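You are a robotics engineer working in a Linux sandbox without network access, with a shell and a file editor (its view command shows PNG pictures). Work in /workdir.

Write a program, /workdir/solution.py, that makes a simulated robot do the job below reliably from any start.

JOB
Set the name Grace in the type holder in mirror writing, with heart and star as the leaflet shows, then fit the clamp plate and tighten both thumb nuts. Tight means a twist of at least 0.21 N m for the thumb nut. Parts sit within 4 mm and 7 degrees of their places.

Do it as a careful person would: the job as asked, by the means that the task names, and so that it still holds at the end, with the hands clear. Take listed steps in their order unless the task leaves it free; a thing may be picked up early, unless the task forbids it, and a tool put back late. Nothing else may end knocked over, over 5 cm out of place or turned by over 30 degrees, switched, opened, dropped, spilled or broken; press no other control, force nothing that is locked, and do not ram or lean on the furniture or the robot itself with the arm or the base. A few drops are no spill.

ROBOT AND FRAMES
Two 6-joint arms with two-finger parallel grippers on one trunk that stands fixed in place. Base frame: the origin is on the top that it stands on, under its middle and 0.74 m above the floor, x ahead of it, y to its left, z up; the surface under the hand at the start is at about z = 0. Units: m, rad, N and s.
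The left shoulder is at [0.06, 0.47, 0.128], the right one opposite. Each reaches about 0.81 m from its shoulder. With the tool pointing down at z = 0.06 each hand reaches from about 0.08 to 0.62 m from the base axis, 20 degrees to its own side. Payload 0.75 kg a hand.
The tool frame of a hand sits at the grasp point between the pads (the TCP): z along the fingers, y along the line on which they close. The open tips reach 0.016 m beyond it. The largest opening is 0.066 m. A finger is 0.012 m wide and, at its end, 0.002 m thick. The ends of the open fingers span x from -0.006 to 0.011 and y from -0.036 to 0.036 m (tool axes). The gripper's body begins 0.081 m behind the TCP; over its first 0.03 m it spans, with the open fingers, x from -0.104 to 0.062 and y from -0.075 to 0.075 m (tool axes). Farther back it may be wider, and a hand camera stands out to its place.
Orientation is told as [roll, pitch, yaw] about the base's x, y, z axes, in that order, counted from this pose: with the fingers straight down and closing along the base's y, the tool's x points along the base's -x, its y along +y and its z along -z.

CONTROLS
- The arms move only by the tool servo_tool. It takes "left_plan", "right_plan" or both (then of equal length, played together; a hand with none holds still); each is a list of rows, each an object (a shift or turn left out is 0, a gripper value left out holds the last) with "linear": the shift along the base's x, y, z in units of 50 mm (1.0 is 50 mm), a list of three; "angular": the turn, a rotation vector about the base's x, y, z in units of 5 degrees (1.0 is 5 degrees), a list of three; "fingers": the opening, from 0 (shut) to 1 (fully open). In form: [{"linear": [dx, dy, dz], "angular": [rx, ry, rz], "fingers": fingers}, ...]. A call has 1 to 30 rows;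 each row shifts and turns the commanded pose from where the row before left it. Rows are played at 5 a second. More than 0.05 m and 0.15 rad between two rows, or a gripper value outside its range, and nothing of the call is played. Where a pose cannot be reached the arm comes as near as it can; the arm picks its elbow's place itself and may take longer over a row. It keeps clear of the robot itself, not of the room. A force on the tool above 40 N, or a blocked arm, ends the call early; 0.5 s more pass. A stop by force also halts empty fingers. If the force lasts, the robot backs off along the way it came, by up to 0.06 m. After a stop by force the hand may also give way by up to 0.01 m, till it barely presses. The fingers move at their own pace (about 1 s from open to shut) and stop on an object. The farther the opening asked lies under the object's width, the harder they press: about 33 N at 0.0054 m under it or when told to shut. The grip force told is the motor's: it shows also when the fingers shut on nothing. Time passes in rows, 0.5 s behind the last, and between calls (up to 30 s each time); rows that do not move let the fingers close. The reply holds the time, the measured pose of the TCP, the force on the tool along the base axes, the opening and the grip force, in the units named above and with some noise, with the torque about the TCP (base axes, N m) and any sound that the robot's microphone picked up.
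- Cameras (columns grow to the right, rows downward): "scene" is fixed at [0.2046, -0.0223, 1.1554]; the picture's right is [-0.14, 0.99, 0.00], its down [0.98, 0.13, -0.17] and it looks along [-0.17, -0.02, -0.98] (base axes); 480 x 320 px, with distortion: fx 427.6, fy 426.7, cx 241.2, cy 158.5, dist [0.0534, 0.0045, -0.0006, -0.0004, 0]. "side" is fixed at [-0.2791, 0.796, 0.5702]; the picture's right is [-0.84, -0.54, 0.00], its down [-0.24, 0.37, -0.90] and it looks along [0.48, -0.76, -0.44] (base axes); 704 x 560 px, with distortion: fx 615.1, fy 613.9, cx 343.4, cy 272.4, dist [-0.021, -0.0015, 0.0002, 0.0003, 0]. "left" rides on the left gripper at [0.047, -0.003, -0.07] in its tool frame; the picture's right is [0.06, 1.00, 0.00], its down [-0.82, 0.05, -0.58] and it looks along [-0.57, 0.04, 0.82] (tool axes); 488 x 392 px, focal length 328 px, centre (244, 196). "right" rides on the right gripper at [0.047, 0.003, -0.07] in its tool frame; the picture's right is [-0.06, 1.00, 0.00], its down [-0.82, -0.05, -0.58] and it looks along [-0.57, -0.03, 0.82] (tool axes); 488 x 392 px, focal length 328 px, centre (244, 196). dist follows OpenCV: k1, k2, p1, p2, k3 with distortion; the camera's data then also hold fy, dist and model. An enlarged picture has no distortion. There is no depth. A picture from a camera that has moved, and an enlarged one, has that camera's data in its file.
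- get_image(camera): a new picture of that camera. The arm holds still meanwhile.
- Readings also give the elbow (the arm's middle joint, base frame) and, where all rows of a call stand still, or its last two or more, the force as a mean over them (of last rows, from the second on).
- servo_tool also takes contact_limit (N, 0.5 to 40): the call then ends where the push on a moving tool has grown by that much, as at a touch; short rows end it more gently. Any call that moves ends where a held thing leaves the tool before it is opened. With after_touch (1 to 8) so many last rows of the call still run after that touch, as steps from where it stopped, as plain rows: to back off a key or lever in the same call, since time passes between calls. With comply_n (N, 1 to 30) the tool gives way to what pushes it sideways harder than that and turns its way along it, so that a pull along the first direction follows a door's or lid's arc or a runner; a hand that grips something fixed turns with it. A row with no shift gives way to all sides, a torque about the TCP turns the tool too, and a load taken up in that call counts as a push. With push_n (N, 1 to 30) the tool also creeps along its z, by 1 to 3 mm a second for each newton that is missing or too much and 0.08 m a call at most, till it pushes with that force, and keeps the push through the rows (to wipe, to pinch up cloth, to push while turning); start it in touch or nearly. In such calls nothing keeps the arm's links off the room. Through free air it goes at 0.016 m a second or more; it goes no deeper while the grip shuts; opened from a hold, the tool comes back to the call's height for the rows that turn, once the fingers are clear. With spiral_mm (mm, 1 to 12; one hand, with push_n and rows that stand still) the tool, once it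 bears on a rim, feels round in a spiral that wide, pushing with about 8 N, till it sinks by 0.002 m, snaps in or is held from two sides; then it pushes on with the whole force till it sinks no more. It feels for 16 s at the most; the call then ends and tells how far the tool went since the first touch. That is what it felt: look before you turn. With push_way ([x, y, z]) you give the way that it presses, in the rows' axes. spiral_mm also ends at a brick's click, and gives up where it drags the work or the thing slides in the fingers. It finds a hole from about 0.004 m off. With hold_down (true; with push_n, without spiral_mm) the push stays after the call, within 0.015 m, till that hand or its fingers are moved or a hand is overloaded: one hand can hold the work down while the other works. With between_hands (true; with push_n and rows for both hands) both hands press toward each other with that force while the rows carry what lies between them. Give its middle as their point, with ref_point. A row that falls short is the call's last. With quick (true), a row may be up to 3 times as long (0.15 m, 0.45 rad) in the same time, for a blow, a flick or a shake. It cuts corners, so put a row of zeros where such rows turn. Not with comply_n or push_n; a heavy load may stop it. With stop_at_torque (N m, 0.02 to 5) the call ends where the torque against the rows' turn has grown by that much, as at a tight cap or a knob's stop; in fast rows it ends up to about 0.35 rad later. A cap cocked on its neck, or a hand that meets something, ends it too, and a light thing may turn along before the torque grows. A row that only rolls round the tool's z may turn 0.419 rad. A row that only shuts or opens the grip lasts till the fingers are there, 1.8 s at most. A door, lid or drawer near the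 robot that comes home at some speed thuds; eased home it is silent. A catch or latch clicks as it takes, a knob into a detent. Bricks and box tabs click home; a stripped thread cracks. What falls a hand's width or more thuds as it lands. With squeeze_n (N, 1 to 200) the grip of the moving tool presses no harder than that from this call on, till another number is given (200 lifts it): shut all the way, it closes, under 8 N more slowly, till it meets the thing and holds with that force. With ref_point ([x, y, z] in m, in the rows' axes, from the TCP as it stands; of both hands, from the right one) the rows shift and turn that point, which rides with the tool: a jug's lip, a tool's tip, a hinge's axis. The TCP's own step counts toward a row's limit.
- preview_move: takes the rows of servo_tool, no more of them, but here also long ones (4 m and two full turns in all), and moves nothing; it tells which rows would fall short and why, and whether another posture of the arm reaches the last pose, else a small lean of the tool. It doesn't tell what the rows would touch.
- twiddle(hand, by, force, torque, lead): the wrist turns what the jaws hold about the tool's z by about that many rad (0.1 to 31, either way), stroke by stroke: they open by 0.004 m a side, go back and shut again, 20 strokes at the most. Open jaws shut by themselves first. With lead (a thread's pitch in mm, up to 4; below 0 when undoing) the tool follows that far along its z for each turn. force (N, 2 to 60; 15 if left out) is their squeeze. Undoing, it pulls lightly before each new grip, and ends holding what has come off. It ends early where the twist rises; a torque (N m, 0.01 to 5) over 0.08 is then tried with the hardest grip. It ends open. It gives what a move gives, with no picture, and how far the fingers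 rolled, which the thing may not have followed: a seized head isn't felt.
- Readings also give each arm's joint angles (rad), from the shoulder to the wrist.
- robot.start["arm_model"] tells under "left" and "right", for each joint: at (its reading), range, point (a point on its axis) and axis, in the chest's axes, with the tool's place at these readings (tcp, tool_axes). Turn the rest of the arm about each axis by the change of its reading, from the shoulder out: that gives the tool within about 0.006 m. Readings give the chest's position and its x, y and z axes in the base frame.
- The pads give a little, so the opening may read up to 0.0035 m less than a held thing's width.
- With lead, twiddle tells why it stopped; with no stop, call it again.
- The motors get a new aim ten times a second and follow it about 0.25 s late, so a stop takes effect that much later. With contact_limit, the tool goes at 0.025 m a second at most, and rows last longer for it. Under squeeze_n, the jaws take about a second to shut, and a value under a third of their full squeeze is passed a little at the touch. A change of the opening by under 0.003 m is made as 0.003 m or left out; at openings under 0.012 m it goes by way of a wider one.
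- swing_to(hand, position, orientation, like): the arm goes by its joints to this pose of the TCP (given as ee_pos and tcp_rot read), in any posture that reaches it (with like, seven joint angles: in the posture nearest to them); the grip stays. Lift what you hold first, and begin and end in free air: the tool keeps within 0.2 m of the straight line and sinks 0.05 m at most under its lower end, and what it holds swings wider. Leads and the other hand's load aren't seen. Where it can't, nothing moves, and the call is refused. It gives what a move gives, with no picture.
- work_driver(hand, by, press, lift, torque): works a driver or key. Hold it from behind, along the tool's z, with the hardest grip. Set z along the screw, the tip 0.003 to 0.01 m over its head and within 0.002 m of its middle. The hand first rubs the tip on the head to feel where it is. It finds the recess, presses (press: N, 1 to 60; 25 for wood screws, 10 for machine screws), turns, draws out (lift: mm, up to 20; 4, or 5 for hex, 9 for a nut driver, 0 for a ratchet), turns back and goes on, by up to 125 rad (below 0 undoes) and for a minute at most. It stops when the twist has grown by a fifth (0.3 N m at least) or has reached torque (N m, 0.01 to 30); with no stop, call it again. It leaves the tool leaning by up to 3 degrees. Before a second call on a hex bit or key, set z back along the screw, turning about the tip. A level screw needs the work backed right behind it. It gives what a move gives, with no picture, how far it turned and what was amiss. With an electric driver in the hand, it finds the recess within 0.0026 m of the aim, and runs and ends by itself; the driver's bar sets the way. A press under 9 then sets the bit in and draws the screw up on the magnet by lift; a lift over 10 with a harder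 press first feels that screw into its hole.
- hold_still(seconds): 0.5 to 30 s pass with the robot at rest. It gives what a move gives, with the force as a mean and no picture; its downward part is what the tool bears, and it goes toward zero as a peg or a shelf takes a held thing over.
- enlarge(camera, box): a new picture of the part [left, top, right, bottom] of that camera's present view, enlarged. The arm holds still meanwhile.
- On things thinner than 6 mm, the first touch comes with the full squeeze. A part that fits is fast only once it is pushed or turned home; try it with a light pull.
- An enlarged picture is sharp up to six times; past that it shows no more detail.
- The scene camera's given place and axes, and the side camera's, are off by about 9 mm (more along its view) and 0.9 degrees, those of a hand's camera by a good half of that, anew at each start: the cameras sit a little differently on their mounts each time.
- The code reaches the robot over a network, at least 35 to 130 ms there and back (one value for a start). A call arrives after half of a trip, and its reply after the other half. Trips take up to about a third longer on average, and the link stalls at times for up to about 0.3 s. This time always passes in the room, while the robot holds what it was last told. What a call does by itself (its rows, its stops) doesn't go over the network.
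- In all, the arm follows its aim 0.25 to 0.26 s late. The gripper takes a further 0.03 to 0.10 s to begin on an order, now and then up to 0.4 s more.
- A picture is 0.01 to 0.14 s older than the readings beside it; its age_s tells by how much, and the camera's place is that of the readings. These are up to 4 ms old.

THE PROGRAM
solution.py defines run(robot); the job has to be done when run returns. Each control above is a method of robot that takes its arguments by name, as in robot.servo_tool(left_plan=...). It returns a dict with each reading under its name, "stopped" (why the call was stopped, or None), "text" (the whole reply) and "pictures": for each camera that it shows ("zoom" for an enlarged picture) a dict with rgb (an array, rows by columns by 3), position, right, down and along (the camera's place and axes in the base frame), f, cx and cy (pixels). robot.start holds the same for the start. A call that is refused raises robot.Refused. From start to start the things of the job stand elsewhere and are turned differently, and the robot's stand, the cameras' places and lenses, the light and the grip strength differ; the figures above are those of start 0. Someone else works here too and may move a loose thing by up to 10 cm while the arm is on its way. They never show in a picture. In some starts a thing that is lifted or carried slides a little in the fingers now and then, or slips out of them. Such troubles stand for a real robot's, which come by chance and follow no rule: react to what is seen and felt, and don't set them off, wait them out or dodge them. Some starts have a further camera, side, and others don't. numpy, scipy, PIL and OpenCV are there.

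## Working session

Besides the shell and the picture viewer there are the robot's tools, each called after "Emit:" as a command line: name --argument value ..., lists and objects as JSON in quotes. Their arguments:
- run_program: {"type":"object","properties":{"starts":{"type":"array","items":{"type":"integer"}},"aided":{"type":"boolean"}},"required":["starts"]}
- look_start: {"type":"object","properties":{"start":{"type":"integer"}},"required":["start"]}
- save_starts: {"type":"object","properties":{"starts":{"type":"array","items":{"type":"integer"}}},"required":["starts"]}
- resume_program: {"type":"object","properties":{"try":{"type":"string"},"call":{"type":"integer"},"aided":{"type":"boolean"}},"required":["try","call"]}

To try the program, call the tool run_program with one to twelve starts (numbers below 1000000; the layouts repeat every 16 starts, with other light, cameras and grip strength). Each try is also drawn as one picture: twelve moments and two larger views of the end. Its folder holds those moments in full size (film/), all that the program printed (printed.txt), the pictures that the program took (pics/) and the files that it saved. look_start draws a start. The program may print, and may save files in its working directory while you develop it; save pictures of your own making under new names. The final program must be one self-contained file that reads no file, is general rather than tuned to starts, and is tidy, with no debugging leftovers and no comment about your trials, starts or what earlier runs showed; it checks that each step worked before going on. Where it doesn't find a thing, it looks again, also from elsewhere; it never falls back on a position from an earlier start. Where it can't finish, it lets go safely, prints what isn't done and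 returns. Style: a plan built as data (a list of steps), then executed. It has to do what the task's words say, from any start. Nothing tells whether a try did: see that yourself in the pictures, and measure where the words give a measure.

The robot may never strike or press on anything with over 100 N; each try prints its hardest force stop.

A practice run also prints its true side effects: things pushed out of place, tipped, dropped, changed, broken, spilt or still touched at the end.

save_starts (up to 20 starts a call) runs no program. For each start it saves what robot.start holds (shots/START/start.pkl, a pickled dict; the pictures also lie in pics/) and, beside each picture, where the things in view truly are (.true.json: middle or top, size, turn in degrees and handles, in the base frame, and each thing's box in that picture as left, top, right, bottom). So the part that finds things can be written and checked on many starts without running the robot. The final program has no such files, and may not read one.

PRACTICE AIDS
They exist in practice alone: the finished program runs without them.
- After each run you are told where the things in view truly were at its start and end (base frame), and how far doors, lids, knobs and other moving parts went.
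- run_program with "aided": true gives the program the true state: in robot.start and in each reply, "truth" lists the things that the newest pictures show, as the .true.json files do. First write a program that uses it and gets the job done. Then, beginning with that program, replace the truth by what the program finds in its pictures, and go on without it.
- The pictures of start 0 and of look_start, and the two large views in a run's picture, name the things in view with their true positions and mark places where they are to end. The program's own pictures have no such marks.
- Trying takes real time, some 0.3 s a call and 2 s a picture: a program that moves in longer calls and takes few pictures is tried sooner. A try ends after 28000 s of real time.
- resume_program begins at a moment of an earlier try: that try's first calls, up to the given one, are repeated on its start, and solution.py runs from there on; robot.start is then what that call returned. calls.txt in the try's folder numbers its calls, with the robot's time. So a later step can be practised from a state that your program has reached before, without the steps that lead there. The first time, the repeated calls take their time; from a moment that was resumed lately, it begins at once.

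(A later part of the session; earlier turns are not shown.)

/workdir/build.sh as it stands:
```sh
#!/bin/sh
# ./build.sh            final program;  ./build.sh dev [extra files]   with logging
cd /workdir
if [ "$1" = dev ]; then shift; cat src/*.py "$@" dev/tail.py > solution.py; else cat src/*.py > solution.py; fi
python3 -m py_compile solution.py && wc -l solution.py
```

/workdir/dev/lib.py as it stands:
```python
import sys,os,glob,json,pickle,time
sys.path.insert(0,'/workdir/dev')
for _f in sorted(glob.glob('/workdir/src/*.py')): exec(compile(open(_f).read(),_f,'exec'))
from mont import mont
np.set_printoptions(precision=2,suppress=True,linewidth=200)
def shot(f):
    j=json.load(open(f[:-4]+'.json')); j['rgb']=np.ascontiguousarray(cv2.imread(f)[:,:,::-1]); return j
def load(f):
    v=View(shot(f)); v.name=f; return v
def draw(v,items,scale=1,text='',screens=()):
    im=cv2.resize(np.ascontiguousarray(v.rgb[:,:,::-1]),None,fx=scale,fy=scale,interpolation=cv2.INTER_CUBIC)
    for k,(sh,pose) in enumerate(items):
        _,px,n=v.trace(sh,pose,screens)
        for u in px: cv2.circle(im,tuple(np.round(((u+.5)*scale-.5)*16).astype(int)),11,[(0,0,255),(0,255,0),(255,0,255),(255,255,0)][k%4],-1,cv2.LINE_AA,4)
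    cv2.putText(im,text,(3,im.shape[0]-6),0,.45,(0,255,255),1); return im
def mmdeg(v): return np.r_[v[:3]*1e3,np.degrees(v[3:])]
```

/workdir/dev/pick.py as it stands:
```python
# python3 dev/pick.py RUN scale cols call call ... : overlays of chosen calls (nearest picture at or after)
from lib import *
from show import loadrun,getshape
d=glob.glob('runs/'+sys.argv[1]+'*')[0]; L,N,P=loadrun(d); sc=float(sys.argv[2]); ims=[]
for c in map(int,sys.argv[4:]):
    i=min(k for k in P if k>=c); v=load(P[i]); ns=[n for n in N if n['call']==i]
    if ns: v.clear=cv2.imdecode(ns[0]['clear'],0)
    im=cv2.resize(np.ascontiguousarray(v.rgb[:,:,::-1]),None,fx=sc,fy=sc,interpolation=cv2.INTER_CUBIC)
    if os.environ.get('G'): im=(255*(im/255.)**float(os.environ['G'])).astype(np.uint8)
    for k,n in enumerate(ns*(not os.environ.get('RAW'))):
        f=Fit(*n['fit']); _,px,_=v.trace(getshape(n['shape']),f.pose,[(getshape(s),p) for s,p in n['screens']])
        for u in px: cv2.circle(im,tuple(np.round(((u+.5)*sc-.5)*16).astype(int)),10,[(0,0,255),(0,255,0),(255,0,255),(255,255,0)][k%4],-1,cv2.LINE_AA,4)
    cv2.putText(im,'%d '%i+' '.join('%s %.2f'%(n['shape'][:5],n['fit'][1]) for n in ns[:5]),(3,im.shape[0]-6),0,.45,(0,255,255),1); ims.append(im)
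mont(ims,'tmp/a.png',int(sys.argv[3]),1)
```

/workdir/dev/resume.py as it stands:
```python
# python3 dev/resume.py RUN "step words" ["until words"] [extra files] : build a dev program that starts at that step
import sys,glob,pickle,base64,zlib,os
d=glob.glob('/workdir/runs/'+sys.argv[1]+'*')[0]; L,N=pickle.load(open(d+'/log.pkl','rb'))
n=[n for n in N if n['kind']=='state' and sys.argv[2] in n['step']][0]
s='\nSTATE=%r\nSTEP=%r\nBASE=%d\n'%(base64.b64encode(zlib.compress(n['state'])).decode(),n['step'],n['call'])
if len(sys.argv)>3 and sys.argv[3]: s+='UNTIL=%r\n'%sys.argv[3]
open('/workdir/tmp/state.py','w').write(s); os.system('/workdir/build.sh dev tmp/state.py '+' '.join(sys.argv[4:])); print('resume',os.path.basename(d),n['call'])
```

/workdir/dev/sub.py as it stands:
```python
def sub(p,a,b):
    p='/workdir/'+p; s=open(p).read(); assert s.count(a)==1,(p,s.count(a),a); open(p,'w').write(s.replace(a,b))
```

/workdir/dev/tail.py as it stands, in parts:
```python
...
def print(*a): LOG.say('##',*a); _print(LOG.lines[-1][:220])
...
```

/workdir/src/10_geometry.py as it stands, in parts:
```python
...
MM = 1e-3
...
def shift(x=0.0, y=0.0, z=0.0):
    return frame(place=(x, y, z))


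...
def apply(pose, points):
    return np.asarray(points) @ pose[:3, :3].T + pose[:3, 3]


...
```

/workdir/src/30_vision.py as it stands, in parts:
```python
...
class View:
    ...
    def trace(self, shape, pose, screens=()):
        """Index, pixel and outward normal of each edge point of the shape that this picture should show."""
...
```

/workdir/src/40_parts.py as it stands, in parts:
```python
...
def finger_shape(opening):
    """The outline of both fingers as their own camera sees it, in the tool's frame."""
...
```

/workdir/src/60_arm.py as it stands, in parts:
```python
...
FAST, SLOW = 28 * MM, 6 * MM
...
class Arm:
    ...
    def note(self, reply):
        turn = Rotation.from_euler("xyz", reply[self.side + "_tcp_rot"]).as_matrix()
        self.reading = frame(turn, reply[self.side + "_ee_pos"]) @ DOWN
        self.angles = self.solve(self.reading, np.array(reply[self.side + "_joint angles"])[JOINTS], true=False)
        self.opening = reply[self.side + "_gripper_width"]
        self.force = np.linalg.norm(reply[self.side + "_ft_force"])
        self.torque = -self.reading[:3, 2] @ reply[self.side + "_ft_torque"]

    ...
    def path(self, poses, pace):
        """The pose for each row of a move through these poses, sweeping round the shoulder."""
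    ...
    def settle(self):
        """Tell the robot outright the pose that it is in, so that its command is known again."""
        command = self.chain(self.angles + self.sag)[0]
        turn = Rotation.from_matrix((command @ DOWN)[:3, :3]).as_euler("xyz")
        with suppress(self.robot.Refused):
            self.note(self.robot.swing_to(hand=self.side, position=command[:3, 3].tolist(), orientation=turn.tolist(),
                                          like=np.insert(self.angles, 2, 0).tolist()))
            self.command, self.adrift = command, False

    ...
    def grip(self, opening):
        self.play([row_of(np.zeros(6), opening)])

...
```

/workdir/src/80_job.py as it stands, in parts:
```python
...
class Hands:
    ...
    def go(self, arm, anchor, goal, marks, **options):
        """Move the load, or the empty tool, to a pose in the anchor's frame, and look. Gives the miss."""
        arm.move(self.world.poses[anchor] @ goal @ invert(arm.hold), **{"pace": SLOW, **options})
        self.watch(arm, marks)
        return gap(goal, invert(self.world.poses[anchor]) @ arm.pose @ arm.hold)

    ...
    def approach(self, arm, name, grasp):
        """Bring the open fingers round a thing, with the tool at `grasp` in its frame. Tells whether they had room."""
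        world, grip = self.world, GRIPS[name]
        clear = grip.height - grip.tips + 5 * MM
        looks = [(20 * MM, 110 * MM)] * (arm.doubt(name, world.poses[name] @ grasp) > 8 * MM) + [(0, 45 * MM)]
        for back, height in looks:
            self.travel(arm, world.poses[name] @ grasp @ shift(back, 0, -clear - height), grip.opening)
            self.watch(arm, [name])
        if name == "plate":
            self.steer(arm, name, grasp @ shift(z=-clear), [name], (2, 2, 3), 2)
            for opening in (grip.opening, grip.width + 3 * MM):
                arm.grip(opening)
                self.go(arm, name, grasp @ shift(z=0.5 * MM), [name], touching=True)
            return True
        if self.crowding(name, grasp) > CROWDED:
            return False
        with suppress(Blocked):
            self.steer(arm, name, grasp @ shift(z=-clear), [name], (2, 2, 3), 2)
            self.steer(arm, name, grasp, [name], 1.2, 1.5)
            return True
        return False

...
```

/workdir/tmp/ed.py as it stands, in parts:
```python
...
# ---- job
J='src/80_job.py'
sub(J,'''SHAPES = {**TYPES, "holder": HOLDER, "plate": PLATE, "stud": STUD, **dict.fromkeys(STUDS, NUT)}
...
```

```bash
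cd /workdir && cat > dev/tr.sh <<'E'
#!/bin/sh
# brief trace: tr.sh RUN [pattern to drop]
grep -v -E "${2:- go | roll | enter |swing_to}" /workdir/runs/$1*/trace.txt | sed 's/\[.A., .*\] unsure/unsure/' | cut -c1-${W:-170}
E
chmod +x dev/tr.sh; dev/tr.sh 040
```

```text
7 t220 STEP set the type A
29 t233   take_in unsure {'A'} room 0.026 [array([ 0.12, -0.05]), array([0.38, 0.31])] he0.96 K0.94 G0.93 B0.93 R0.92 st0.81 C0.75 E0.67 he0.59 st0.58 he0.57
34 t257   inspect A on its side [115. -91.  -2.  -0.   1. 106.] {'A': (0.29, 0.31, 0.27), 'side': (0.93, 0.97, 0.89), ' end': (0.65, 0.74, 0.56), 'head': (0.56, 0.58, 0.5
34 t257   pick left A on its side False [  0.   0.   0.   0. 180.   0.] 0.04
44 t272   pick right A on its side True [ -0.3  -0.1 -24.7  -0.1  -0.8  -0.4] 0.0232
54 t295   put_down right [-1.0, -0.2, -0.3]
59 t310   inspect A on its side [118. -45.  -2.  -1.  -0. -90.] {'A': (0.27, 0.28, 0.27), 'side': (0.92, 0.91, 0.94), ' end': (0.53, 0.6, 0.47), 'head': (0.61, 0.6, 0.61)
78 t336   pick left A on its side True [ -2.    0.  -22.6   0.1  -0.4  -0.1] 0.0244
91 t354   put_down left yard [1.3, -0.4, -0.4]
101 t367   pick left A on its side True [ -9.   -0.1 -21.8   0.1  41.4   0.6] 0.0251
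109 t384   put_down left yard [0.7, -0.8, 0.6]
114 t397   inspect A [ 390.  314.    0.    2.   -2. -118.] {'A': (0.91, 0.9, 0.92), 'side': (0.45, 0.49, 0.41), ' end': (0.59, 0.61, 0.57), 'head': (0.46, 0.44, 0.48)}
114 t397   pick right A False [  0.   0.   0.   0. 180.   0.] 0.066
130 t416   pick left A True [ -2.1  -0.  -27.3  -0.1   0.2   0.2] 0.02
138 t433   put_down left [1.3, -2.5, 0.0]
152 t448   pick right A True [   0.3   -0.   -27.     0.2    0.1 -179.7] 0.02
154 t452   hover A0.87 HO0.82 E0.96 C0.00 rowX [-52.3 -34.5 -18.5]
172 t467   check A [ 0.2  0.3  0.7 -0.5 -0.5 -0.1] A0.80
172 t467 STEP clear the hands
174 t472 ## Done.
```

```bash
cd /workdir; python3 dev/resume.py 034_start100 "fit the clamp plate" "fit the clamp plate"
```

```text
1653 solution.py
resume 034_start100 450
```

Emit:
resume_program --try "034_start100" --call 450

```text
start 100: the program ran to its end; ended at 576 s after 56 calls; force stops 2, the hardest at 47 N; side effects: none; picture: runs/041_start100/film.png
truly, at the start (base frame, m): star type middle [0.135, 0.094, 0.017], turned -83.0 degrees; letter e type middle [0.174, 0.209, 0.017], turned -86.0 degrees; letter c type middle [0.238, 0.106, 0.017], turned -83.0 degrees; letter a type middle [0.226, 0.215, 0.017], turned -86.0 degrees; letter r type middle [0.123, 0.203, 0.017], turned -86.0 degrees; letter g type middle [0.181, 0.154, 0.017], turned -80.0 degrees; heart type middle [0.129, 0.148, 0.017], turned -80.0 degrees; clamp plate middle [0.327, -0.387, 0.011], turned -89.0 degrees; thumb nut middle [0.176, -0.331, 0.008], turned -6.0 degrees; thumb nut middle [0.374, -0.129, 0.008], turned 11.0 degrees; letter b type middle [0.232, 0.16, 0.017], turned -80.0 degrees; type holder middle [0.25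, -0.213, 0.024], turned -90.0 degrees; letter k type middle [0.187, 0.1, 0.017], turned -83.0 degrees; type case middle [0.181, 0.154, 0.004], turned -83.0 degrees; leaflet middle [0.579, -0.151, 0.133], turned -86.0 degrees; plate rest middle [0.36, -0.32, 0.007], turned -90.0 degrees
truly, at the end (base frame, m): star type middle [0.251, -0.096, 0.03], turned -90.0 degrees; letter e type middle [0.251, -0.113, 0.03], turned -90.0 degrees; letter c type middle [0.251, -0.129, 0.03], turned -90.0 degrees; letter a type middle [0.251, -0.147, 0.03], turned -90.0 degrees; letter r type middle [0.251, -0.165, 0.03], turned -90.0 degrees; letter g type middle [0.251, -0.183, 0.03], turned -90.0 degrees; heart type middle [0.251, -0.202, 0.03], turned -90.0 degrees; clamp plate middle [0.251, -0.149, 0.029], turned -90.0 degrees; thumb nut middle [0.176, -0.331, 0.008], turned -6.0 degrees; thumb nut middle [0.374, -0.129, 0.008], turned 11.0 degrees; type holder middle [0.25, -0.212, 0.024], turned -90.0 degrees; letter b type middle [0.232, 0.16, 0.017], turned -80.0 degrees; type case middle [0.181, 0.154, 0.004], turned -83.0 degrees; plate rest middle [0.36, -0.32, 0.007], turned -90.0 degrees; letter k type middle [0.187, 0.1, 0.017], turned -83.0 degrees; leaflet middle [0.579, -0.151, 0.133], turned -86.0 degrees
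13 t531 ## fit the clamp plate: the right arm was stopped: stopped in row 4 (right hand): the force on the tool passed its limit at 44 N (the readings are from after the stop); the commanded pose is now the measured one
56 t576 ## Done.
calls 57 time 575.6 cpu 4.6
```

```bash
cd /workdir && dev/tr.sh 041 xxx | head -60
```

```text
0 t514 STEP fit the clamp plate
5 t524   go r plate [ 2.   0.  26.8] miss [ 6.6  4.6 -1.2  4.1 -1.5  0.2] F [2.3, 0.8, -1.3] PL0.88
7 t526   go r plate [ 2.   0.  26.8] miss [ 4.1  0.6  1.7  0.2 -1.4  0.6] F [1.1, 1.1, 1.4] PL0.89
9 t527   go r plate [ 2.   0.  26.8] miss [ 3.6  2.2  0.2  0.6 -0.7  0.8] F [1.3, 1.0, 0.7] PL0.89
11 t529   go r plate [ 2.   0.  26.8] miss [ 0.8  1.9 -0.1  0.7 -0.5  0.4] F [0.7, 0.2, 0.3] PL0.89
13 t531   ! servo_tool stopped in row 4 (right hand): the force on the tool passed its limit at 44 N (the readings are from after the stop); the commanded pose is now the
13 t531 ## fit the clamp plate: the right arm was stopped: stopped in row 4 (right hand): the force on the tool passed its limit at 44 N (the readings are from after the 
17 t536   ! swing_to stopped (right hand): the force on the tool passed its limit at 47 N (the readings are from after the stop); the commanded pose is now the measured o
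23 t542   go r plate [ 2.   0.  26.8] miss [ 0.8  3.5  1.4 -0.  -0.3 -0.1] F [-0.9, -0.9, 0.0] PL0.89
25 t543   go r plate [ 2.   0.  26.8] miss [ 0.5  1.4 -0.2 -0.1 -0.   0.1] F [-0.6, -1.5, -0.5] PL0.87
28 t546   go r plate [ 2.   0.  16.8] miss [ 0.9 -0.   3.6 -0.2 -0.2  0.2] F [-7.6, -1.5, 9.3] PL0.87
31 t548   go r plate [ 2.   0.  16.8] miss [ 1.4 -0.5  1.6 -0.1 -0.5  0.1] F [0.0, -0.7, -0.5] PL0.88
34 t551   pick right plate True [ -3.6   0.  -18.5   0.3   0.6  -0.1] 0.0436
36 t556   hover PL0.90 st0.87 E0.89 C0.86 A0.87 R0.93 rowX [-53.9 -36.  -20.   -2.5  15.6  33.6  53.1]
38 t558   go r holder [ 0.  0. 22.] miss [-1.7  2.   1.1  0.2  0.3  0. ] F [0.3, 0.3, -3.6] PL0.83 st0.96 E0.90 C0.83 A0.86 R0.91
40 t559   go r holder [ 0.  0. 22.] miss [ 0.2  1.  -0.6 -0.  -0.   0.1] F [-0.3, -0.3, -3.9] PL0.84 st0.86 E0.86 C0.86 A0.84 R0.89
40 t559   enter [ 0.  0. 16.]
42 t560   go r holder [ 0.  0. 18.] miss [ 0.8 -0.2  0.3  0.   0.1 -0.3] F [-1.2, -0.2, -3.8] PL0.81 st0.90 E0.92 C0.90 A0.92 R0.96
44 t562   go r holder [ 0.  0. 18.] miss [ 0.5  0.  -0.1 -0.1  0.2 -0.1] F [-0.8, -0.9, -4.0] PL0.80 st0.82 E0.93 C0.85 A0.93 R0.93
46 t563   go r holder [ 0.   0.  12.6] miss [-0.1  0.9 -0.8  0.8 -0.2  0.1] F [-0.9, -2.2, -3.9] PL0.87 st0.73 E0.92 C0.87 A0.93 R0.95
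48 t565   go r holder [0.  1.5 7. ] miss [-0.2 -0.7 -1.  -0.4 -0.1  0.1] F [-3.5, -4.1, -3.5] PL0.96 st0.80 E0.93 C0.88 A0.93 R0.92
50 t566   go r holder [0. 1. 1.] miss [-0.5 -0.3  0.2  0.  -0.1  0.1] F [-1.6, -1.4, -1.1] PL0.99 st0.84 E0.95 C0.94 A0.89 R0.91
54 t570   check plate [ 0.   0.7  1.4  0.1  0.  -0. ] PL0.98
54 t570 STEP clear the hands
56 t576 ## Done.
```

```bash
cd /workdir && python3 - <<'E'
import pickle,numpy as np
L,N=pickle.load(open('runs/041_start100/log.pkl','rb'))
for i in range(10,32):
    r=L[i][2]
    if 'time' in r: print(i,L[i][0],list(L[i][1])[:1],r['time'],r['right_ee_pos'],r['right_tcp_rot'],r['right_ft_force'],r['right_ft_torque'],r['right_gripper_width'],r['right_joint angles'])
print([ (np.round(r['linear'],2).tolist(),np.round(r['angular'],2).tolist()) for r in L[13][1]['right_plan']])
print(L[13][2]['text'][:300]); print(L[17][1])
E
RAW=1 python3 dev/pick.py 041 1.0 3 11 21 28; ls runs/041*/film
```

```text
10 servo_tool ['right_plan'] 528.7 [0.3126, -0.3824, 0.0336] [-0.428, -0.078, 1.506] [0.7, 0.2, 0.3] [-0.05, 0.06, -0.01] 0.0542 [0.436, -0.258, 0.0, 2.646, -0.394, 0.365, -0.71]
12 servo_tool ['right_plan'] 529.6 [0.3126, -0.3824, 0.0336] [-0.428, -0.078, 1.506] [0.7, 0.6, -0.3] [-0.01, 0.01, 0.0] 0.0542 [0.436, -0.258, 0.0, 2.646, -0.394, 0.365, -0.71]
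13 servo_tool ['right_plan'] 531.4 [0.3133, -0.381, 0.0282] [-0.429, -0.086, 1.512] [-0.4, -0.5, 3.7] [-0.07, 0.11, 0.03] 0.0538 [0.433, -0.236, 0.0, 2.653, -0.403, 0.332, -0.703]
14 servo_tool ['left_plan'] 532.4 [0.3123, -0.3813, 0.0282] [-0.422, -0.085, 1.506] [2.1, 1.1, -1.8] [0.12, -0.08, 0.05] 0.054 [0.433, -0.239, 0.0, 2.651, -0.393, 0.34, -0.71]
15 servo_tool ['left_plan'] 533.8 [0.3121, -0.3814, 0.0282] [-0.422, -0.085, 1.506] [2.0, 1.1, -1.4] [0.08, -0.1, 0.06] 0.0542 [0.433, -0.239, 0.0, 2.651, -0.393, 0.34, -0.71]
16 servo_tool ['right_plan'] 534.6 [0.3121, -0.3814, 0.0283] [-0.422, -0.085, 1.506] [1.4, 0.6, -3.1] [0.08, -0.11, 0.1] 0.0542 [0.433, -0.239, 0.0, 2.651, -0.393, 0.34, -0.71]
17 swing_to ['hand'] 535.7 [0.3135, -0.3808, 0.0284] [-0.438, -0.089, 1.511] [-4.8, -1.3, 11.0] [-0.22, 0.43, 0.0] 0.0542 [0.435, -0.239, 0.0, 2.658, -0.429, 0.321, -0.674]
18 servo_tool ['right_plan'] 537.5 [0.3168, -0.3842, 0.0582] [-0.448, -0.077, 1.497] [1.9, 1.5, 0.8] [-0.1, 0.11, -0.02] 0.0542 [0.433, -0.337, 0.0, 2.606, -0.342, 0.466, -0.773]
20 servo_tool ['right_plan'] 539.4 [0.2978, -0.3823, 0.0732] [-0.436, -0.071, 1.504] [3.4, 1.3, -1.9] [0.08, -0.06, 0.03] 0.0542 [0.487, -0.44, 0.0, 2.618, -0.314, 0.576, -0.771]
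22 servo_tool ['right_plan'] 542.0 [0.3101, -0.3823, 0.0339] [-0.439, -0.079, 1.499] [-0.9, -0.9, 0.0] [-0.09, 0.12, -0.06] 0.0542 [0.452, -0.271, 0.0, 2.658, -0.438, 0.365, -0.649]
24 servo_tool ['right_plan'] 543.3 [0.3126, -0.3828, 0.0333] [-0.441, -0.075, 1.499] [-0.6, -1.5, -0.5] [0.12, -0.08, 0.02] 0.0542 [0.449, -0.26, 0.0, 2.653, -0.452, 0.361, -0.641]
26 servo_tool ['right_plan'] 544.3 [0.3128, -0.3826, 0.0335] [-0.441, -0.075, 1.499] [-1.4, -1.8, -0.8] [0.06, -0.08, 0.03] 0.0542 [0.449, -0.26, 0.0, 2.651, -0.452, 0.361, -0.641]
27 servo_tool ['right_plan'] 545.6 [0.3168, -0.3824, 0.0282] [-0.443, -0.077, 1.503] [-7.6, -1.5, 9.3] [-0.19, 0.41, -0.04] 0.0544 [0.438, -0.227, 0.0, 2.649, -0.48, 0.33, -0.621]
29 servo_tool ['right_plan'] 546.8 [0.3181, -0.3811, 0.0286] [-0.447, -0.087, 1.502] [-2.4, -0.1, 1.1] [-0.11, 0.13, -0.04] 0.0464 [0.433, -0.227, 0.0, 2.649, -0.463, 0.318, -0.639]
30 servo_tool ['right_plan'] 548.2 [0.3182, -0.3818, 0.0269] [-0.445, -0.082, 1.503] [0.0, -0.7, -0.5] [-0.02, -0.01, 0.02] 0.0463 [0.433, -0.22, 0.0, 2.649, -0.476, 0.314, -0.628]
[([-0.04, -0.0, -0.2], [-0.02, 0.24, 0.08]), ([0.03, 0.0, -0.1], [0.01, -0.02, -0.03]), ([0.0, 0.0, 0.0], [0.0, -0.0, -0.0]), ([0.06, 0.04, 0.1], [0.07, -0.18, 0.02])]
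time: 531.4
left_ee_pos: [0.2068, 0.3005, 0.13]
left_tcp_rot: [0.007, -0.07, -0.852]
left_ft_force: [0.1, 0.1, 0.8]
left_ft_torque: [0.0, 0.03, -0.05]
left_gripper_width: 0.032
left_gripper_force: 0.0
left_joint angles: [0.864, -0.442, 0.0, 2.335, -0.009, 1.176, 0.016]
left_elbow: [0.0122, 0.5259, 0
{'hand': 'right', 'position': [0.3134114459615758, -0.3796177131107382, 0.020505022269295403], 'orientation': [-0.4352645658569544, -0.09065617198461795, 1.5147910695684481], 'like': [0.4340836169536489, -0.23837634137358105, 0.0, 2.6516934047725917, -0.3943309145669549, 0.3416846572967212, -0.7075976010860192]}
00_0s.png
01_32s.png
02_57s.png
03_90s.png
04_114s.png
05_143s.png
06_183s.png
07_237s.png
08_295s.png
09_389s.png
10_480s.png
11_576s.png
```

View /workdir/tmp/a.png

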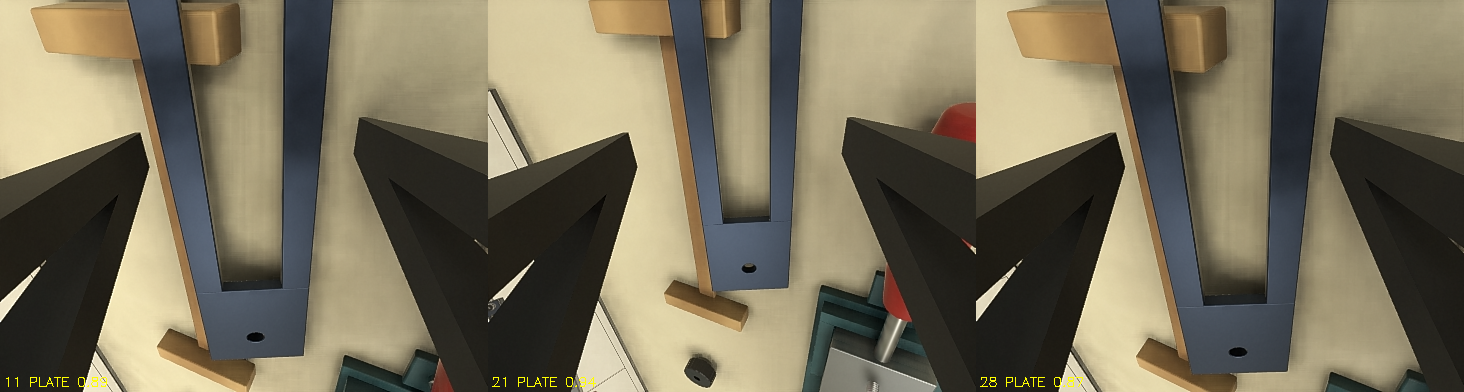

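```bash
cd /workdir && python3 - <<'E'
import sys; sys.path.insert(0,'dev')
from sub import sub
J='src/80_job.py'
sub(J,'''                arm.grip(opening)
                self.go(arm, name, grasp @ shift(z=0.5 * MM), [name], touching=True)''','''                arm.grip(opening)
                lowest = apply(world.poses[name] @ grasp, finger_shape(opening + 3 * MM).points)[:, 2].min()
                self.go(arm, name, grasp @ shift(z=min(0.5 * MM, max(lowest, -2 * MM - opening + grip.width))),
                        [name], pace=SLOW / 2, touching=True)''')
sub('src/60_arm.py','''            self.note(self.robot.swing_to(hand=self.side, position=command[:3, 3].tolist(), orientation=turn.tolist(),
                                          like=np.insert(self.angles, 2, 0).tolist()))
            self.command, self.adrift = command, False''','''            reply = self.robot.swing_to(hand=self.side, position=command[:3, 3].tolist(), orientation=turn.tolist(),
                                        like=np.insert(self.angles, 2, 0).tolist())
            self.note(reply)
            if not reply["stopped"]:
                self.command, self.adrift = command, False''')
E
grep -h " go r plate \| go l plate " runs/03[34]*/trace.txt | cut -c1-130 | head -40
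```

```text
480 t578   go r plate [ 2.  -0.1 26.8] miss [-0.2 -1.9  1.2  0.6  0.1 -0.1] F [0.6, -0.4, -0.3] PL0.88
482 t580   go r plate [ 2.  -0.1 17.3] miss [ 0.6 -0.5  0.2  0.1  0.3  0.1] F [1.5, 0.7, 6.6] PL0.87
527 t632   go r plate [ 2.  -0.2 26.9] miss [ 0.1  0.7 -1.8 -0.4  0.3 -0.2] F [1.0, 2.6, 0.2] PL0.85
529 t633   go r plate [ 2.  -0.2 17.4] miss [-0.2 -0.9  0.6 -0.4 -0.1 -0.2] F [0.6, 0.1, 1.7] PL0.87
454 t505   go r plate [ 2.  -0.  26.8] miss [-0.8  1.9  1.1  0.2 -0.1  0.5] F [-0.3, 0.1, -0.7] PL0.96
456 t507   go r plate [ 2.  -0.  17.3] miss [-0.9  0.8 -0.1 -0.   0.   0.2] F [0.1, 0.7, 0.1] PL0.97
455 t524   go r plate [ 2.  -1.8 27.7] miss [ 7.8  4.2 -1.6  4.1 -1.7  0.2] F [2.2, 0.8, -1.6] PL0.90
457 t526   go r plate [ 2.  -1.8 27.7] miss [ 3.9 -0.3  1.9 -0.1 -1.2  0.4] F [0.3, -0.1, -1.2] PL0.89
459 t528   go r plate [ 2.  -1.8 27.7] miss [ 1.   2.  -0.1  0.6 -0.4  0.1] F [0.4, 0.4, 0.2] PL0.88
461 t529   go r plate [ 2.  -1.8 18.2] miss [ 2.3  3.3  2.5  0.5 -1.   0.3] F [-10.4, -0.3, 14.8] PL0.90
470 t539   go r plate [ 2.  -2.1 27.8] miss [ 1.6  2.1  2.3  0.3 -0.8  0.6] F [-1.5, -0.5, 1.4] PL0.88
472 t540   go r plate [ 2.  -2.1 27.8] miss [ 1.6  1.1 -0.7  0.4 -0.9  0.8] F [-0.8, 0.0, 0.3] PL0.89
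474 t542   go r plate [ 2.  -2.1 18.3] miss [ 3.1  2.7  2.1  0.7 -0.7  1. ] F [-6.6, -1.9, 7.1] PL0.90
476 t543   go r plate [ 2.  -2.1 18.3] miss [ 3.4  2.   1.9  0.5 -0.9  0.9] F [-13.9, -4.4, 20.6] PL0.87
485 t553   go r plate [ 2.  -2.1 27.8] miss [ 3.8  0.8  1.5  0.3 -1.1  0.3] F [-0.7, 0.2, -1.2] PL0.89
487 t554   go r plate [ 2.  -2.1 27.8] miss [ 1.8  1.1  0.6  0.4 -0.5  0.8] F [-0.8, -0.2, 0.2] PL0.88
489 t556   go r plate [ 2.  -2.1 18.3] miss [ 2.4  0.4  1.3  0.4 -1.1  0.5] F [1.7, 0.7, 0.1] PL0.89
491 t557   go r plate [ 2.  -2.1 18.3] miss [ 2.9  1.7  1.4  0.5 -0.9  1.4] F [1.8, -2.7, 2.3] PL0.89
493 t558   go r plate [ 2.  -2.1 18.3] miss [ 2.7  1.6  1.4  0.5 -0.9  1.1] F [-1.8, -0.7, 14.3] PL0.88
502 t568   go r plate [ 2.  -2.1 27.8] miss [ 2.2  2.4  3.4  0.4 -0.7  0.5] F [0.3, -0.2, -2.6] PL0.88
504 t569   go r plate [ 2.  -2.1 27.8] miss [ 1.2  1.2 -0.4  0.4 -0.7  0.7] F [-2.1, -2.1, -0.3] PL0.89
506 t570   go r plate [ 2.  -2.1 18.3] miss [ 3.   1.8  1.7  0.5 -0.8  0.6] F [-5.1, -0.8, 4.8] PL0.87
508 t572   go r plate [ 2.  -2.1 18.3] miss [ 2.9  1.3  1.4  0.6 -1.1  0.4] F [-13.6, 0.6, 20.0] PL0.86
517 t581   go r plate [ 2.  -2.1 27.8] miss [ 3.3  0.8  1.1  0.2 -1.   0.5] F [1.0, 0.3, 0.1] PL0.88
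519 t582   go r plate [ 2.  -2.1 27.8] miss [ 1.   2.2 -0.9  0.6 -0.4  0.7] F [-1.2, -0.7, 0.0] PL0.88
521 t584   go r plate [ 2.  -2.1 18.3] miss [ 3.6  1.6  2.1  0.5 -0.9  0.7] F [-3.9, -0.6, 0.8] PL0.88
523 t585   go r plate [ 2.  -2.1 18.3] miss [ 3.7  0.9  1.2  0.5 -1.1  0.4] F [-6.9, -1.5, 7.9] PL0.89
525 t587   go r plate [ 2.  -2.1 18.3] miss [ 4.   1.1  1.1  0.4 -1.   0.8] F [-8.9, -1.4, 20.5] PL0.88
534 t596   go r plate [ 2.  -2.1 27.8] miss [ 1.6  0.9  1.8  0.2 -0.7  0.3] F [0.8, -0.5, 0.8] PL0.89
536 t598   go r plate [ 2.  -2.1 18.3] miss [ 4.1  1.6  1.7  0.4 -1.3  0.6] F [-8.5, 1.1, 16.8] PL0.87
545 t607   go r plate [ 2.  -2.1 27.8] miss [ 2.7  1.5  1.9  0.3 -1.2  0.5] F [0.7, 0.8, -0.7] PL0.89
547 t608   go r plate [ 2.  -2.1 27.8] miss [ 1.8  3.1 -1.2  0.7 -0.3  0.5] F [1.0, 0.2, -0.2] PL0.88
549 t610   go r plate [ 2.  -2.1 27.8] miss [ 2.2  0.3  1.3 -0.  -0.7  0.5] F [1.8, -0.2, 0.4] PL0.87
551 t611   go r plate [ 2.  -2.1 18.3] miss [ 3.7  1.3  1.4  0.3 -1.2  0.5] F [-3.7, -0.1, 7.2] PL0.87
553 t612   go r plate [ 2.  -2.1 18.3] miss [ 3.6  1.2  1.4  0.4 -1.2  0.5] F [-7.5, 0.8, 12.2] PL0.88
415 t480   go r plate [ 2.  -0.  26.8] miss [ 0.1  3.7 -1.6 -0.1  0.  -0. ] F [-0.5, -0.3, -0.4] PL0.92
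417 t481   go r plate [ 2.  -0.  26.8] miss [ 0.3  2.5 -0.8 -0.1 -0.3  0.1] F [-3.1, -0.2, -0.8] PL0.87
419 t483   go r plate [ 2.  -0.  17.3] miss [ 1.   1.8 -0.4  0.2 -0.  -0. ] F [0.1, 0.2, 0.5] PL0.89
421 t484   go r plate [ 2.  -0.  17.3] miss [ 0.2  1.  -0.4  0.1 -0.1  0. ] F [-2.7, -0.3, -0.7] PL0.90
375 t444   go r plate [ 2.   2.  27.8] miss [ 0.5 -0.7 -7.1 -0.4  0.1 -0.3] F [1.2, -0.3, 0.0] PL0.91
```

```bash
cd /workdir && python3 - <<'E'
import sys; sys.path.insert(0,'dev')
from sub import sub
J='src/80_job.py'
sub(J,'''                lowest = apply(world.poses[name] @ grasp, finger_shape(opening + 3 * MM).points)[:, 2].min()
                self.go(arm, name, grasp @ shift(z=min(0.5 * MM, max(lowest, -2 * MM - opening + grip.width))),
                        [name], pace=SLOW / 2, touching=True)''','''                overhang = abs(world.poses[name][2, 1]) * (opening - grip.width + 3 * MM) / 2
                self.go(arm, name, grasp @ shift(z=0.5 * MM - overhang), [name], pace=SLOW / 2, touching=True)''')
E
./build.sh dev
```

```text
1651 solution.py
```

Emit:
run_program --starts '[116,112,113,114,115,117]'

```text
start 116: the program ran to its end; ended at 1072 s after 857 calls; force stops 0; side effects: none; picture: runs/042_start116/film.png
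truly, at the start (base frame, m): star type middle [0.135, 0.094, 0.017], turned -83.0 degrees; letter e type middle [0.174, 0.209, 0.017], turned -86.0 degrees; letter c type middle [0.238, 0.106, 0.017], turned -83.0 degrees; letter a type middle [0.226, 0.215, 0.017], turned -86.0 degrees; letter r type middle [0.123, 0.203, 0.017], turned -86.0 degrees; letter g type middle [0.181, 0.154, 0.017], turned -80.0 degrees; heart type middle [0.129, 0.148, 0.017], turned -80.0 degrees; clamp plate middle [0.327, -0.387, 0.011], turned -89.0 degrees; thumb nut middle [0.176, -0.331, 0.008], turned -6.0 degrees; thumb nut middle [0.374, -0.129, 0.008], turned 11.0 degrees; letter b type middle [0.232, 0.16, 0.017], turned -80.0 degrees; letter k type middle [0.187, 0.1, 0.017], turned -83.0 degrees; type case middle [0.181, 0.154, 0.004], turned -83.0 degrees; type holder middle [0.25, -0.213, 0.024], turned -90.0 degrees; leaflet middle [0.579, -0.151, 0.133], turned -86.0 degrees; plate rest middle [0.36, -0.32, 0.007], turned -90.0 degrees
truly, at the end (base frame, m): star type middle [0.25, -0.096, 0.03], turned -90.0 degrees; letter e type middle [0.25, -0.114, 0.03], turned -90.0 degrees; letter c type middle [0.25, -0.13, 0.03], turned -90.0 degrees; letter a type middle [0.25, -0.148, 0.03], turned -90.0 degrees; letter r type middle [0.25, -0.166, 0.03], turned -90.0 degrees; letter g type middle [0.25, -0.183, 0.03], turned -90.0 degrees; heart type middle [0.25, -0.202, 0.03], turned -90.0 degrees; clamp plate middle [0.25, -0.15, 0.029], turned -90.0 degrees; thumb nut middle [0.249, -0.248, 0.039], turned -13.0 degrees; thumb nut middle [0.25, -0.053, 0.039], turned -92.0 degrees; type holder middle [0.249, -0.213, 0.024], turned -90.0 degrees; letter b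 type middle [0.232, 0.16, 0.017], turned -80.0 degrees; type case middle [0.181, 0.154, 0.004], turned -83.0 degrees; plate rest middle [0.36, -0.32, 0.007], turned -90.0 degrees; letter k type middle [0.187, 0.1, 0.017], turned -83.0 degrees; leaflet middle [0.579, -0.151, 0.133], turned -86.0 degrees
422 t521 ## fit the clamp plate: the right arm was stopped: stopped in row 14 (right hand): the held thing left the tool; the commanded pose is now the measured one
464 t576 ## fit the clamp plate: the fingers did not close on plate
471 t583 ## fit the clamp plate: plate is not where it was
857 t1072 ## Done.
calls 858 time 1072.0 cpu 64.6

start 112: the program ran to its end; ended at 979 s after 781 calls; force stops 0; side effects: none; picture: runs/042_start112/film.png
truly, at the start (base frame, m): star type middle [0.094, 0.135, 0.017], turned -64.0 degrees; letter e type middle [0.092, 0.256, 0.017], turned -67.0 degrees; letter c type middle [0.187, 0.18, 0.017], turned -64.0 degrees; letter a type middle [0.139, 0.279, 0.017], turned -67.0 degrees; letter r type middle [0.046, 0.234, 0.017], turned -67.0 degrees; letter g type middle [0.117, 0.207, 0.017], turned -61.0 degrees; heart type middle [0.07, 0.184, 0.017], turned -61.0 degrees; clamp plate middle [-0.099, -0.104, 0.003], turned 4.0 degrees; thumb nut middle [0.219, 0.017, 0.008], turned -115.0 degrees; thumb nut middle [-0.035, -0.212, 0.008], turned -129.0 degrees; notebook middle [0.45, 0.52, 0.007], turned -97.0 degrees; foil reel middle [0.45, -0.72, 0.03], turned -83.0 degrees; leaflet middle [0.361, -0.172, 0.133], turned -91.0 degrees; plate rest middle [0.21, -0.27, 0.007], turned -90.0 degrees; letter b type middle [0.163, 0.23, 0.017], turned -61.0 degrees
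truly, at the end (base frame, m): star type middle [0.1, -0.047, 0.03], turned -90.0 degrees; letter e type middle [0.1, -0.065, 0.03], turned -90.0 degrees; letter c type middle [0.1, -0.081, 0.03], turned -90.0 degrees; letter a type middle [0.1, -0.098, 0.03], turned -90.0 degrees; letter r type middle [0.1, -0.116, 0.03], turned -90.0 degrees; letter g type middle [0.1, -0.134, 0.03], turned -90.0 degrees; heart type middle [0.1, -0.153, 0.03], turned -90.0 degrees; clamp plate middle [0.1, -0.1, 0.029], turned -90.0 degrees; thumb nut middle [0.1, -0.198, 0.039], turned 126.0 degrees; thumb nut middle [0.1, -0.003, 0.039], turned 67.0 degrees; letter b type middle [0.163, 0.23, 0.017], turned -61.0 degrees; plate rest middle [0.21, -0.27, 0.007], turned -90.0 degrees; type case middle [0.117, 0.207, 0.004], turned -64.0 degrees; letter k type middle [0.141, 0.157, 0.017], turned -64.0 degrees; leaflet middle [0.361, -0.172, 0.133], turned -91.0 degrees; type holder middle [0.1, -0.163, 0.024], turned -90.0 degrees
781 t980 ## Done.
calls 782 time 979.5 cpu 46.7

start 113: the program ran to its end; ended at 990 s after 807 calls; force stops 0; side effects: none; picture: runs/042_start113/film.png
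truly, at the start (base frame, m): star type middle [0.237, 0.039, 0.017], turned -94.0 degrees; letter e type middle [0.297, 0.145, 0.017], turned -97.0 degrees; letter c type middle [0.341, 0.031, 0.017], turned -94.0 degrees; letter a type middle [0.349, 0.141, 0.017], turned -97.0 degrees; letter r type middle [0.246, 0.149, 0.017], turned -97.0 degrees; letter g type middle [0.293, 0.09, 0.017], turned -91.0 degrees; heart type middle [0.241, 0.094, 0.017], turned -91.0 degrees; clamp plate middle [0.43, -0.334, 0.016], turned 63.0 degrees; thumb nut middle [0.209, -0.381, 0.008], turned 22.0 degrees; thumb nut middle [0.137, -0.309, 0.008], turned -105.0 degrees; letter b type middle [0.345, 0.086, 0.017], turned -91.0 degrees; letter k type middle [0.289, 0.035, 0.017], turned -94.0 degrees; type case middle [0.293, 0.09, 0.004], turned -94.0 degrees; type holder middle [0.3, -0.263, 0.024], turned -90.0 degrees; plate rest middle [0.432, -0.247, 0.007], turned -97.0 degrees; leaflet middle [0.632, -0.19, 0.133], turned -94.0 degrees
truly, at the end (base frame, m): star type middle [0.3, -0.147, 0.03], turned -90.0 degrees; letter e type middle [0.3, -0.165, 0.03], turned -90.0 degrees; letter c type middle [0.3, -0.181, 0.03], turned -90.0 degrees; letter a type middle [0.3, -0.198, 0.03], turned -90.0 degrees; letter r type middle [0.3, -0.216, 0.03], turned -90.0 degrees; letter g type middle [0.3, -0.234, 0.03], turned -91.0 degrees; heart type middle [0.3, -0.254, 0.03], turned -90.0 degrees; clamp plate middle [0.299, -0.2, 0.029], turned 90.0 degrees; thumb nut middle [0.3, -0.103, 0.039], turned -13.0 degrees; thumb nut middle [0.3, -0.298, 0.039], turned 160.0 degrees; type holder middle [0.3, -0.263, 0.024], turned -90.0 degrees; type case middle [0.293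, 0.09, 0.004], turned -94.0 degrees; plate rest middle [0.434, -0.248, 0.007], turned -97.0 degrees; letter b type middle [0.345, 0.086, 0.017], turned -91.0 degrees; letter k type middle [0.289, 0.035, 0.017], turned -94.0 degrees
198 t235 ## set the type A: A is not where it was
807 t990 ## Done.
calls 808 time 990.3 cpu 51.8

start 114: the program ran to its end; ended at 1130 s after 907 calls; force stops 0; side effects: none; picture: runs/042_start114/film.png
truly, at the start (base frame, m): star type middle [0.174, 0.104, 0.017], turned -66.0 degrees; letter e type middle [0.176, 0.226, 0.017], turned -69.0 degrees; letter c type middle [0.269, 0.147, 0.017], turned -66.0 degrees; letter a type middle [0.224, 0.247, 0.017], turned -69.0 degrees; letter r type middle [0.129, 0.205, 0.017], turned -69.0 degrees; letter g type middle [0.199, 0.176, 0.017], turned -63.0 degrees; heart type middle [0.151, 0.155, 0.017], turned -63.0 degrees; clamp plate middle [0.436, -0.331, 0.011], turned -69.0 degrees; thumb nut middle [0.225, -0.171, 0.008], turned 163.0 degrees; thumb nut middle [0.39, -0.143, 0.008], turned 34.0 degrees; letter b type middle [0.246, 0.197, 0.017], turned -63.0 degrees; type holder middle [0.3, -0.163, 0.024], turned -90.0 degrees; type case middle [0.199, 0.176, 0.004], turned -66.0 degrees; letter k type middle [0.221, 0.126, 0.017], turned -66.0 degrees; plate rest middle [0.409, -0.288, 0.007], turned -78.0 degrees; leaflet middle [0.628, -0.167, 0.133], turned -86.0 degrees
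truly, at the end (base frame, m): star type middle [0.299, -0.047, 0.03], turned -90.0 degrees; letter e type middle [0.299, -0.065, 0.03], turned -90.0 degrees; letter c type middle [0.299, -0.081, 0.03], turned -90.0 degrees; letter a type middle [0.299, -0.098, 0.03], turned -90.0 degrees; letter r type middle [0.299, -0.116, 0.03], turned -90.0 degrees; letter g type middle [0.299, -0.134, 0.03], turned -90.0 degrees; heart type middle [0.299, -0.153, 0.03], turned -90.0 degrees; clamp plate middle [0.299, -0.101, 0.029], turned -90.0 degrees; thumb nut middle [0.299, -0.003, 0.039], turned 34.0 degrees; thumb nut middle [0.299, -0.198, 0.039], turned -71.0 degrees; letter b type middle [0.246, 0.197, 0.017], turned -63.0 degrees; type case middle [0.199, 0.176, 0.004], turned -66.0 degrees; letter k type middle [0.221, 0.126, 0.017], turned -66.0 degrees; type holder middle [0.299, -0.163, 0.024], turned -90.0 degrees; plate rest middle [0.409, -0.288, 0.007], turned -78.0 degrees
274 t335 ## set the type R: the left arm was stopped: stopped in row 5 (left hand): the held thing left the tool; the commanded pose is now the measured one
907 t1130 ## Done.
calls 908 time 1129.5 cpu 61.2

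start 115: the program ran to its end; ended at 1222 s after 949 calls; force stops 0; side effects: none; picture: runs/042_start115/film.png
truly, at the start (base frame, m): star type middle [0.178, 0.11, 0.017], turned -118.0 degrees; letter e type middle [0.275, 0.184, 0.017], turned -121.0 degrees; letter c type middle [0.27, 0.062, 0.017], turned -118.0 degrees; letter a type middle [0.321, 0.159, 0.017], turned -121.0 degrees; letter r type middle [0.229, 0.208, 0.017], turned -121.0 degrees; letter g type middle [0.25, 0.135, 0.017], turned -115.0 degrees; heart type middle [0.204, 0.159, 0.017], turned -115.0 degrees; clamp plate middle [0.339, -0.271, 0.017], turned -101.0 degrees; thumb nut middle [0.131, -0.365, 0.008], turned 163.0 degrees; thumb nut middle [0.423, -0.184, 0.008], turned 30.0 degrees; type holder middle [0.25, -0.213, 0.024], turned -90.0 degrees; letter b type middle [0.296, 0.111, 0.017], turned -115.0 degrees; plate rest middle [0.339, -0.271, 0.007], turned -101.0 degrees; letter k type middle [0.224, 0.086, 0.017], turned -118.0 degrees; type case middle [0.25, 0.135, 0.004], turned -118.0 degrees; leaflet middle [0.569, -0.225, 0.133], turned -90.0 degrees
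truly, at the end (base frame, m): star type middle [0.249, -0.098, 0.03], turned -90.0 degrees; letter e type middle [0.249, -0.116, 0.03], turned -90.0 degrees; letter c type middle [0.249, -0.132, 0.03], turned -90.0 degrees; letter a type middle [0.249, -0.15, 0.03], turned -90.0 degrees; letter r type middle [0.249, -0.168, 0.03], turned -90.0 degrees; letter g type middle [0.249, -0.185, 0.03], turned -90.0 degrees; heart type middle [0.249, -0.205, 0.03], turned -90.0 degrees; clamp plate middle [0.249, -0.151, 0.029], turned -90.0 degrees; thumb nut middle [0.249, -0.248, 0.039], turned -151.0 degrees; thumb nut middle [0.249, -0.053, 0.039], turned -86.0 degrees; type holder middle [0.249, -0.213, 0.024], turned -90.0 degrees; plate rest middle [0.339, -0.271, 0.007], turned -101.0 degrees; type case middle [0.25, 0.135, 0.004], turned -118.0 degrees; letter k type middle [0.224, 0.086, 0.017], turned -118.0 degrees; letter b type middle [0.304, 0.108, 0.017], turned -111.0 degrees; leaflet middle [0.569, -0.225, 0.133], turned -90.0 degrees
67 t85 ## set the type star: star is not where it was
259 t313 ## set the type A: the left arm was stopped: stopped in row 8 (left hand): the held thing left the tool; the commanded pose is now the measured one
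301 t370 ## set the type A: the fingers had no room round A
949 t1222 ## Done.
calls 950 time 1221.5 cpu 69.5

start 117: the program ran to its end; ended at 1205 s after 1049 calls; force stops 0; side effects: none; picture: runs/042_start117/film.png
truly, at the start (base frame, m): star type middle [0.157, 0.084, 0.017], turned -103.0 degrees; letter e type middle [0.232, 0.18, 0.017], turned -106.0 degrees; letter c type middle [0.259, 0.061, 0.017], turned -103.0 degrees; letter a type middle [0.283, 0.168, 0.017], turned -106.0 degrees; letter r type middle [0.181, 0.191, 0.017], turned -106.0 degrees; letter g type middle [0.22, 0.126, 0.017], turned -100.0 degrees; heart type middle [0.169, 0.137, 0.017], turned -100.0 degrees; clamp plate middle [0.291, -0.335, 0.016], turned -76.0 degrees; thumb nut middle [0.038, -0.32, 0.008], turned -103.0 degrees; thumb nut middle [0.231, -0.166, 0.008], turned -53.0 degrees; leaflet middle [0.474, -0.148, 0.133], turned -86.0 degrees; letter b type middle [0.271, 0.115, 0.017], turned -100.0 degrees; plate rest middle [0.302, -0.249, 0.007], turned -87.0 degrees; type case middle [0.22, 0.126, 0.004], turned -103.0 degrees; letter k type middle [0.208, 0.072, 0.017], turned -103.0 degrees; type holder middle [0.15, -0.213, 0.024], turned -90.0 degrees
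truly, at the end (base frame, m): star type middle [0.151, -0.097, 0.03], turned -90.0 degrees; letter e type middle [0.151, -0.115, 0.03], turned -90.0 degrees; letter c type middle [0.151, -0.131, 0.03], turned -90.0 degrees; letter a type middle [0.151, -0.148, 0.03], turned -90.0 degrees; letter r type middle [0.151, -0.166, 0.03], turned -90.0 degrees; letter g type middle [0.151, -0.184, 0.03], turned -90.0 degrees; heart type middle [0.151, -0.203, 0.03], turned -90.0 degrees; clamp plate middle [0.151, -0.151, 0.029], turned -90.0 degrees; thumb nut middle [0.151, -0.248, 0.039], turned -53.0 degrees; thumb nut middle [0.15, -0.053, 0.039], turned 171.0 degrees; type holder middle [0.151, -0.213, 0.024], turned -90.0 degrees; plate rest middle [0.301, -0.249, 0.007], turned -87.0 degrees; type case middle [0.22, 0.126, 0.004], turned -103.0 degrees; letter b type middle [0.271, 0.115, 0.017], turned -100.0 degrees; letter k type middle [0.208, 0.072, 0.017], turned -103.0 degrees; leaflet middle [0.474, -0.148, 0.133], turned -86.0 degrees
430 t502 ## set the type heart: heart does not sit right
604 t666 ## screw on the far nut: far nut does not go in
688 t732 ## screw on the far nut: far nut does not go in
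1049 t1205 ## Done.
calls 1050 time 1204.8 cpu 60.1
```

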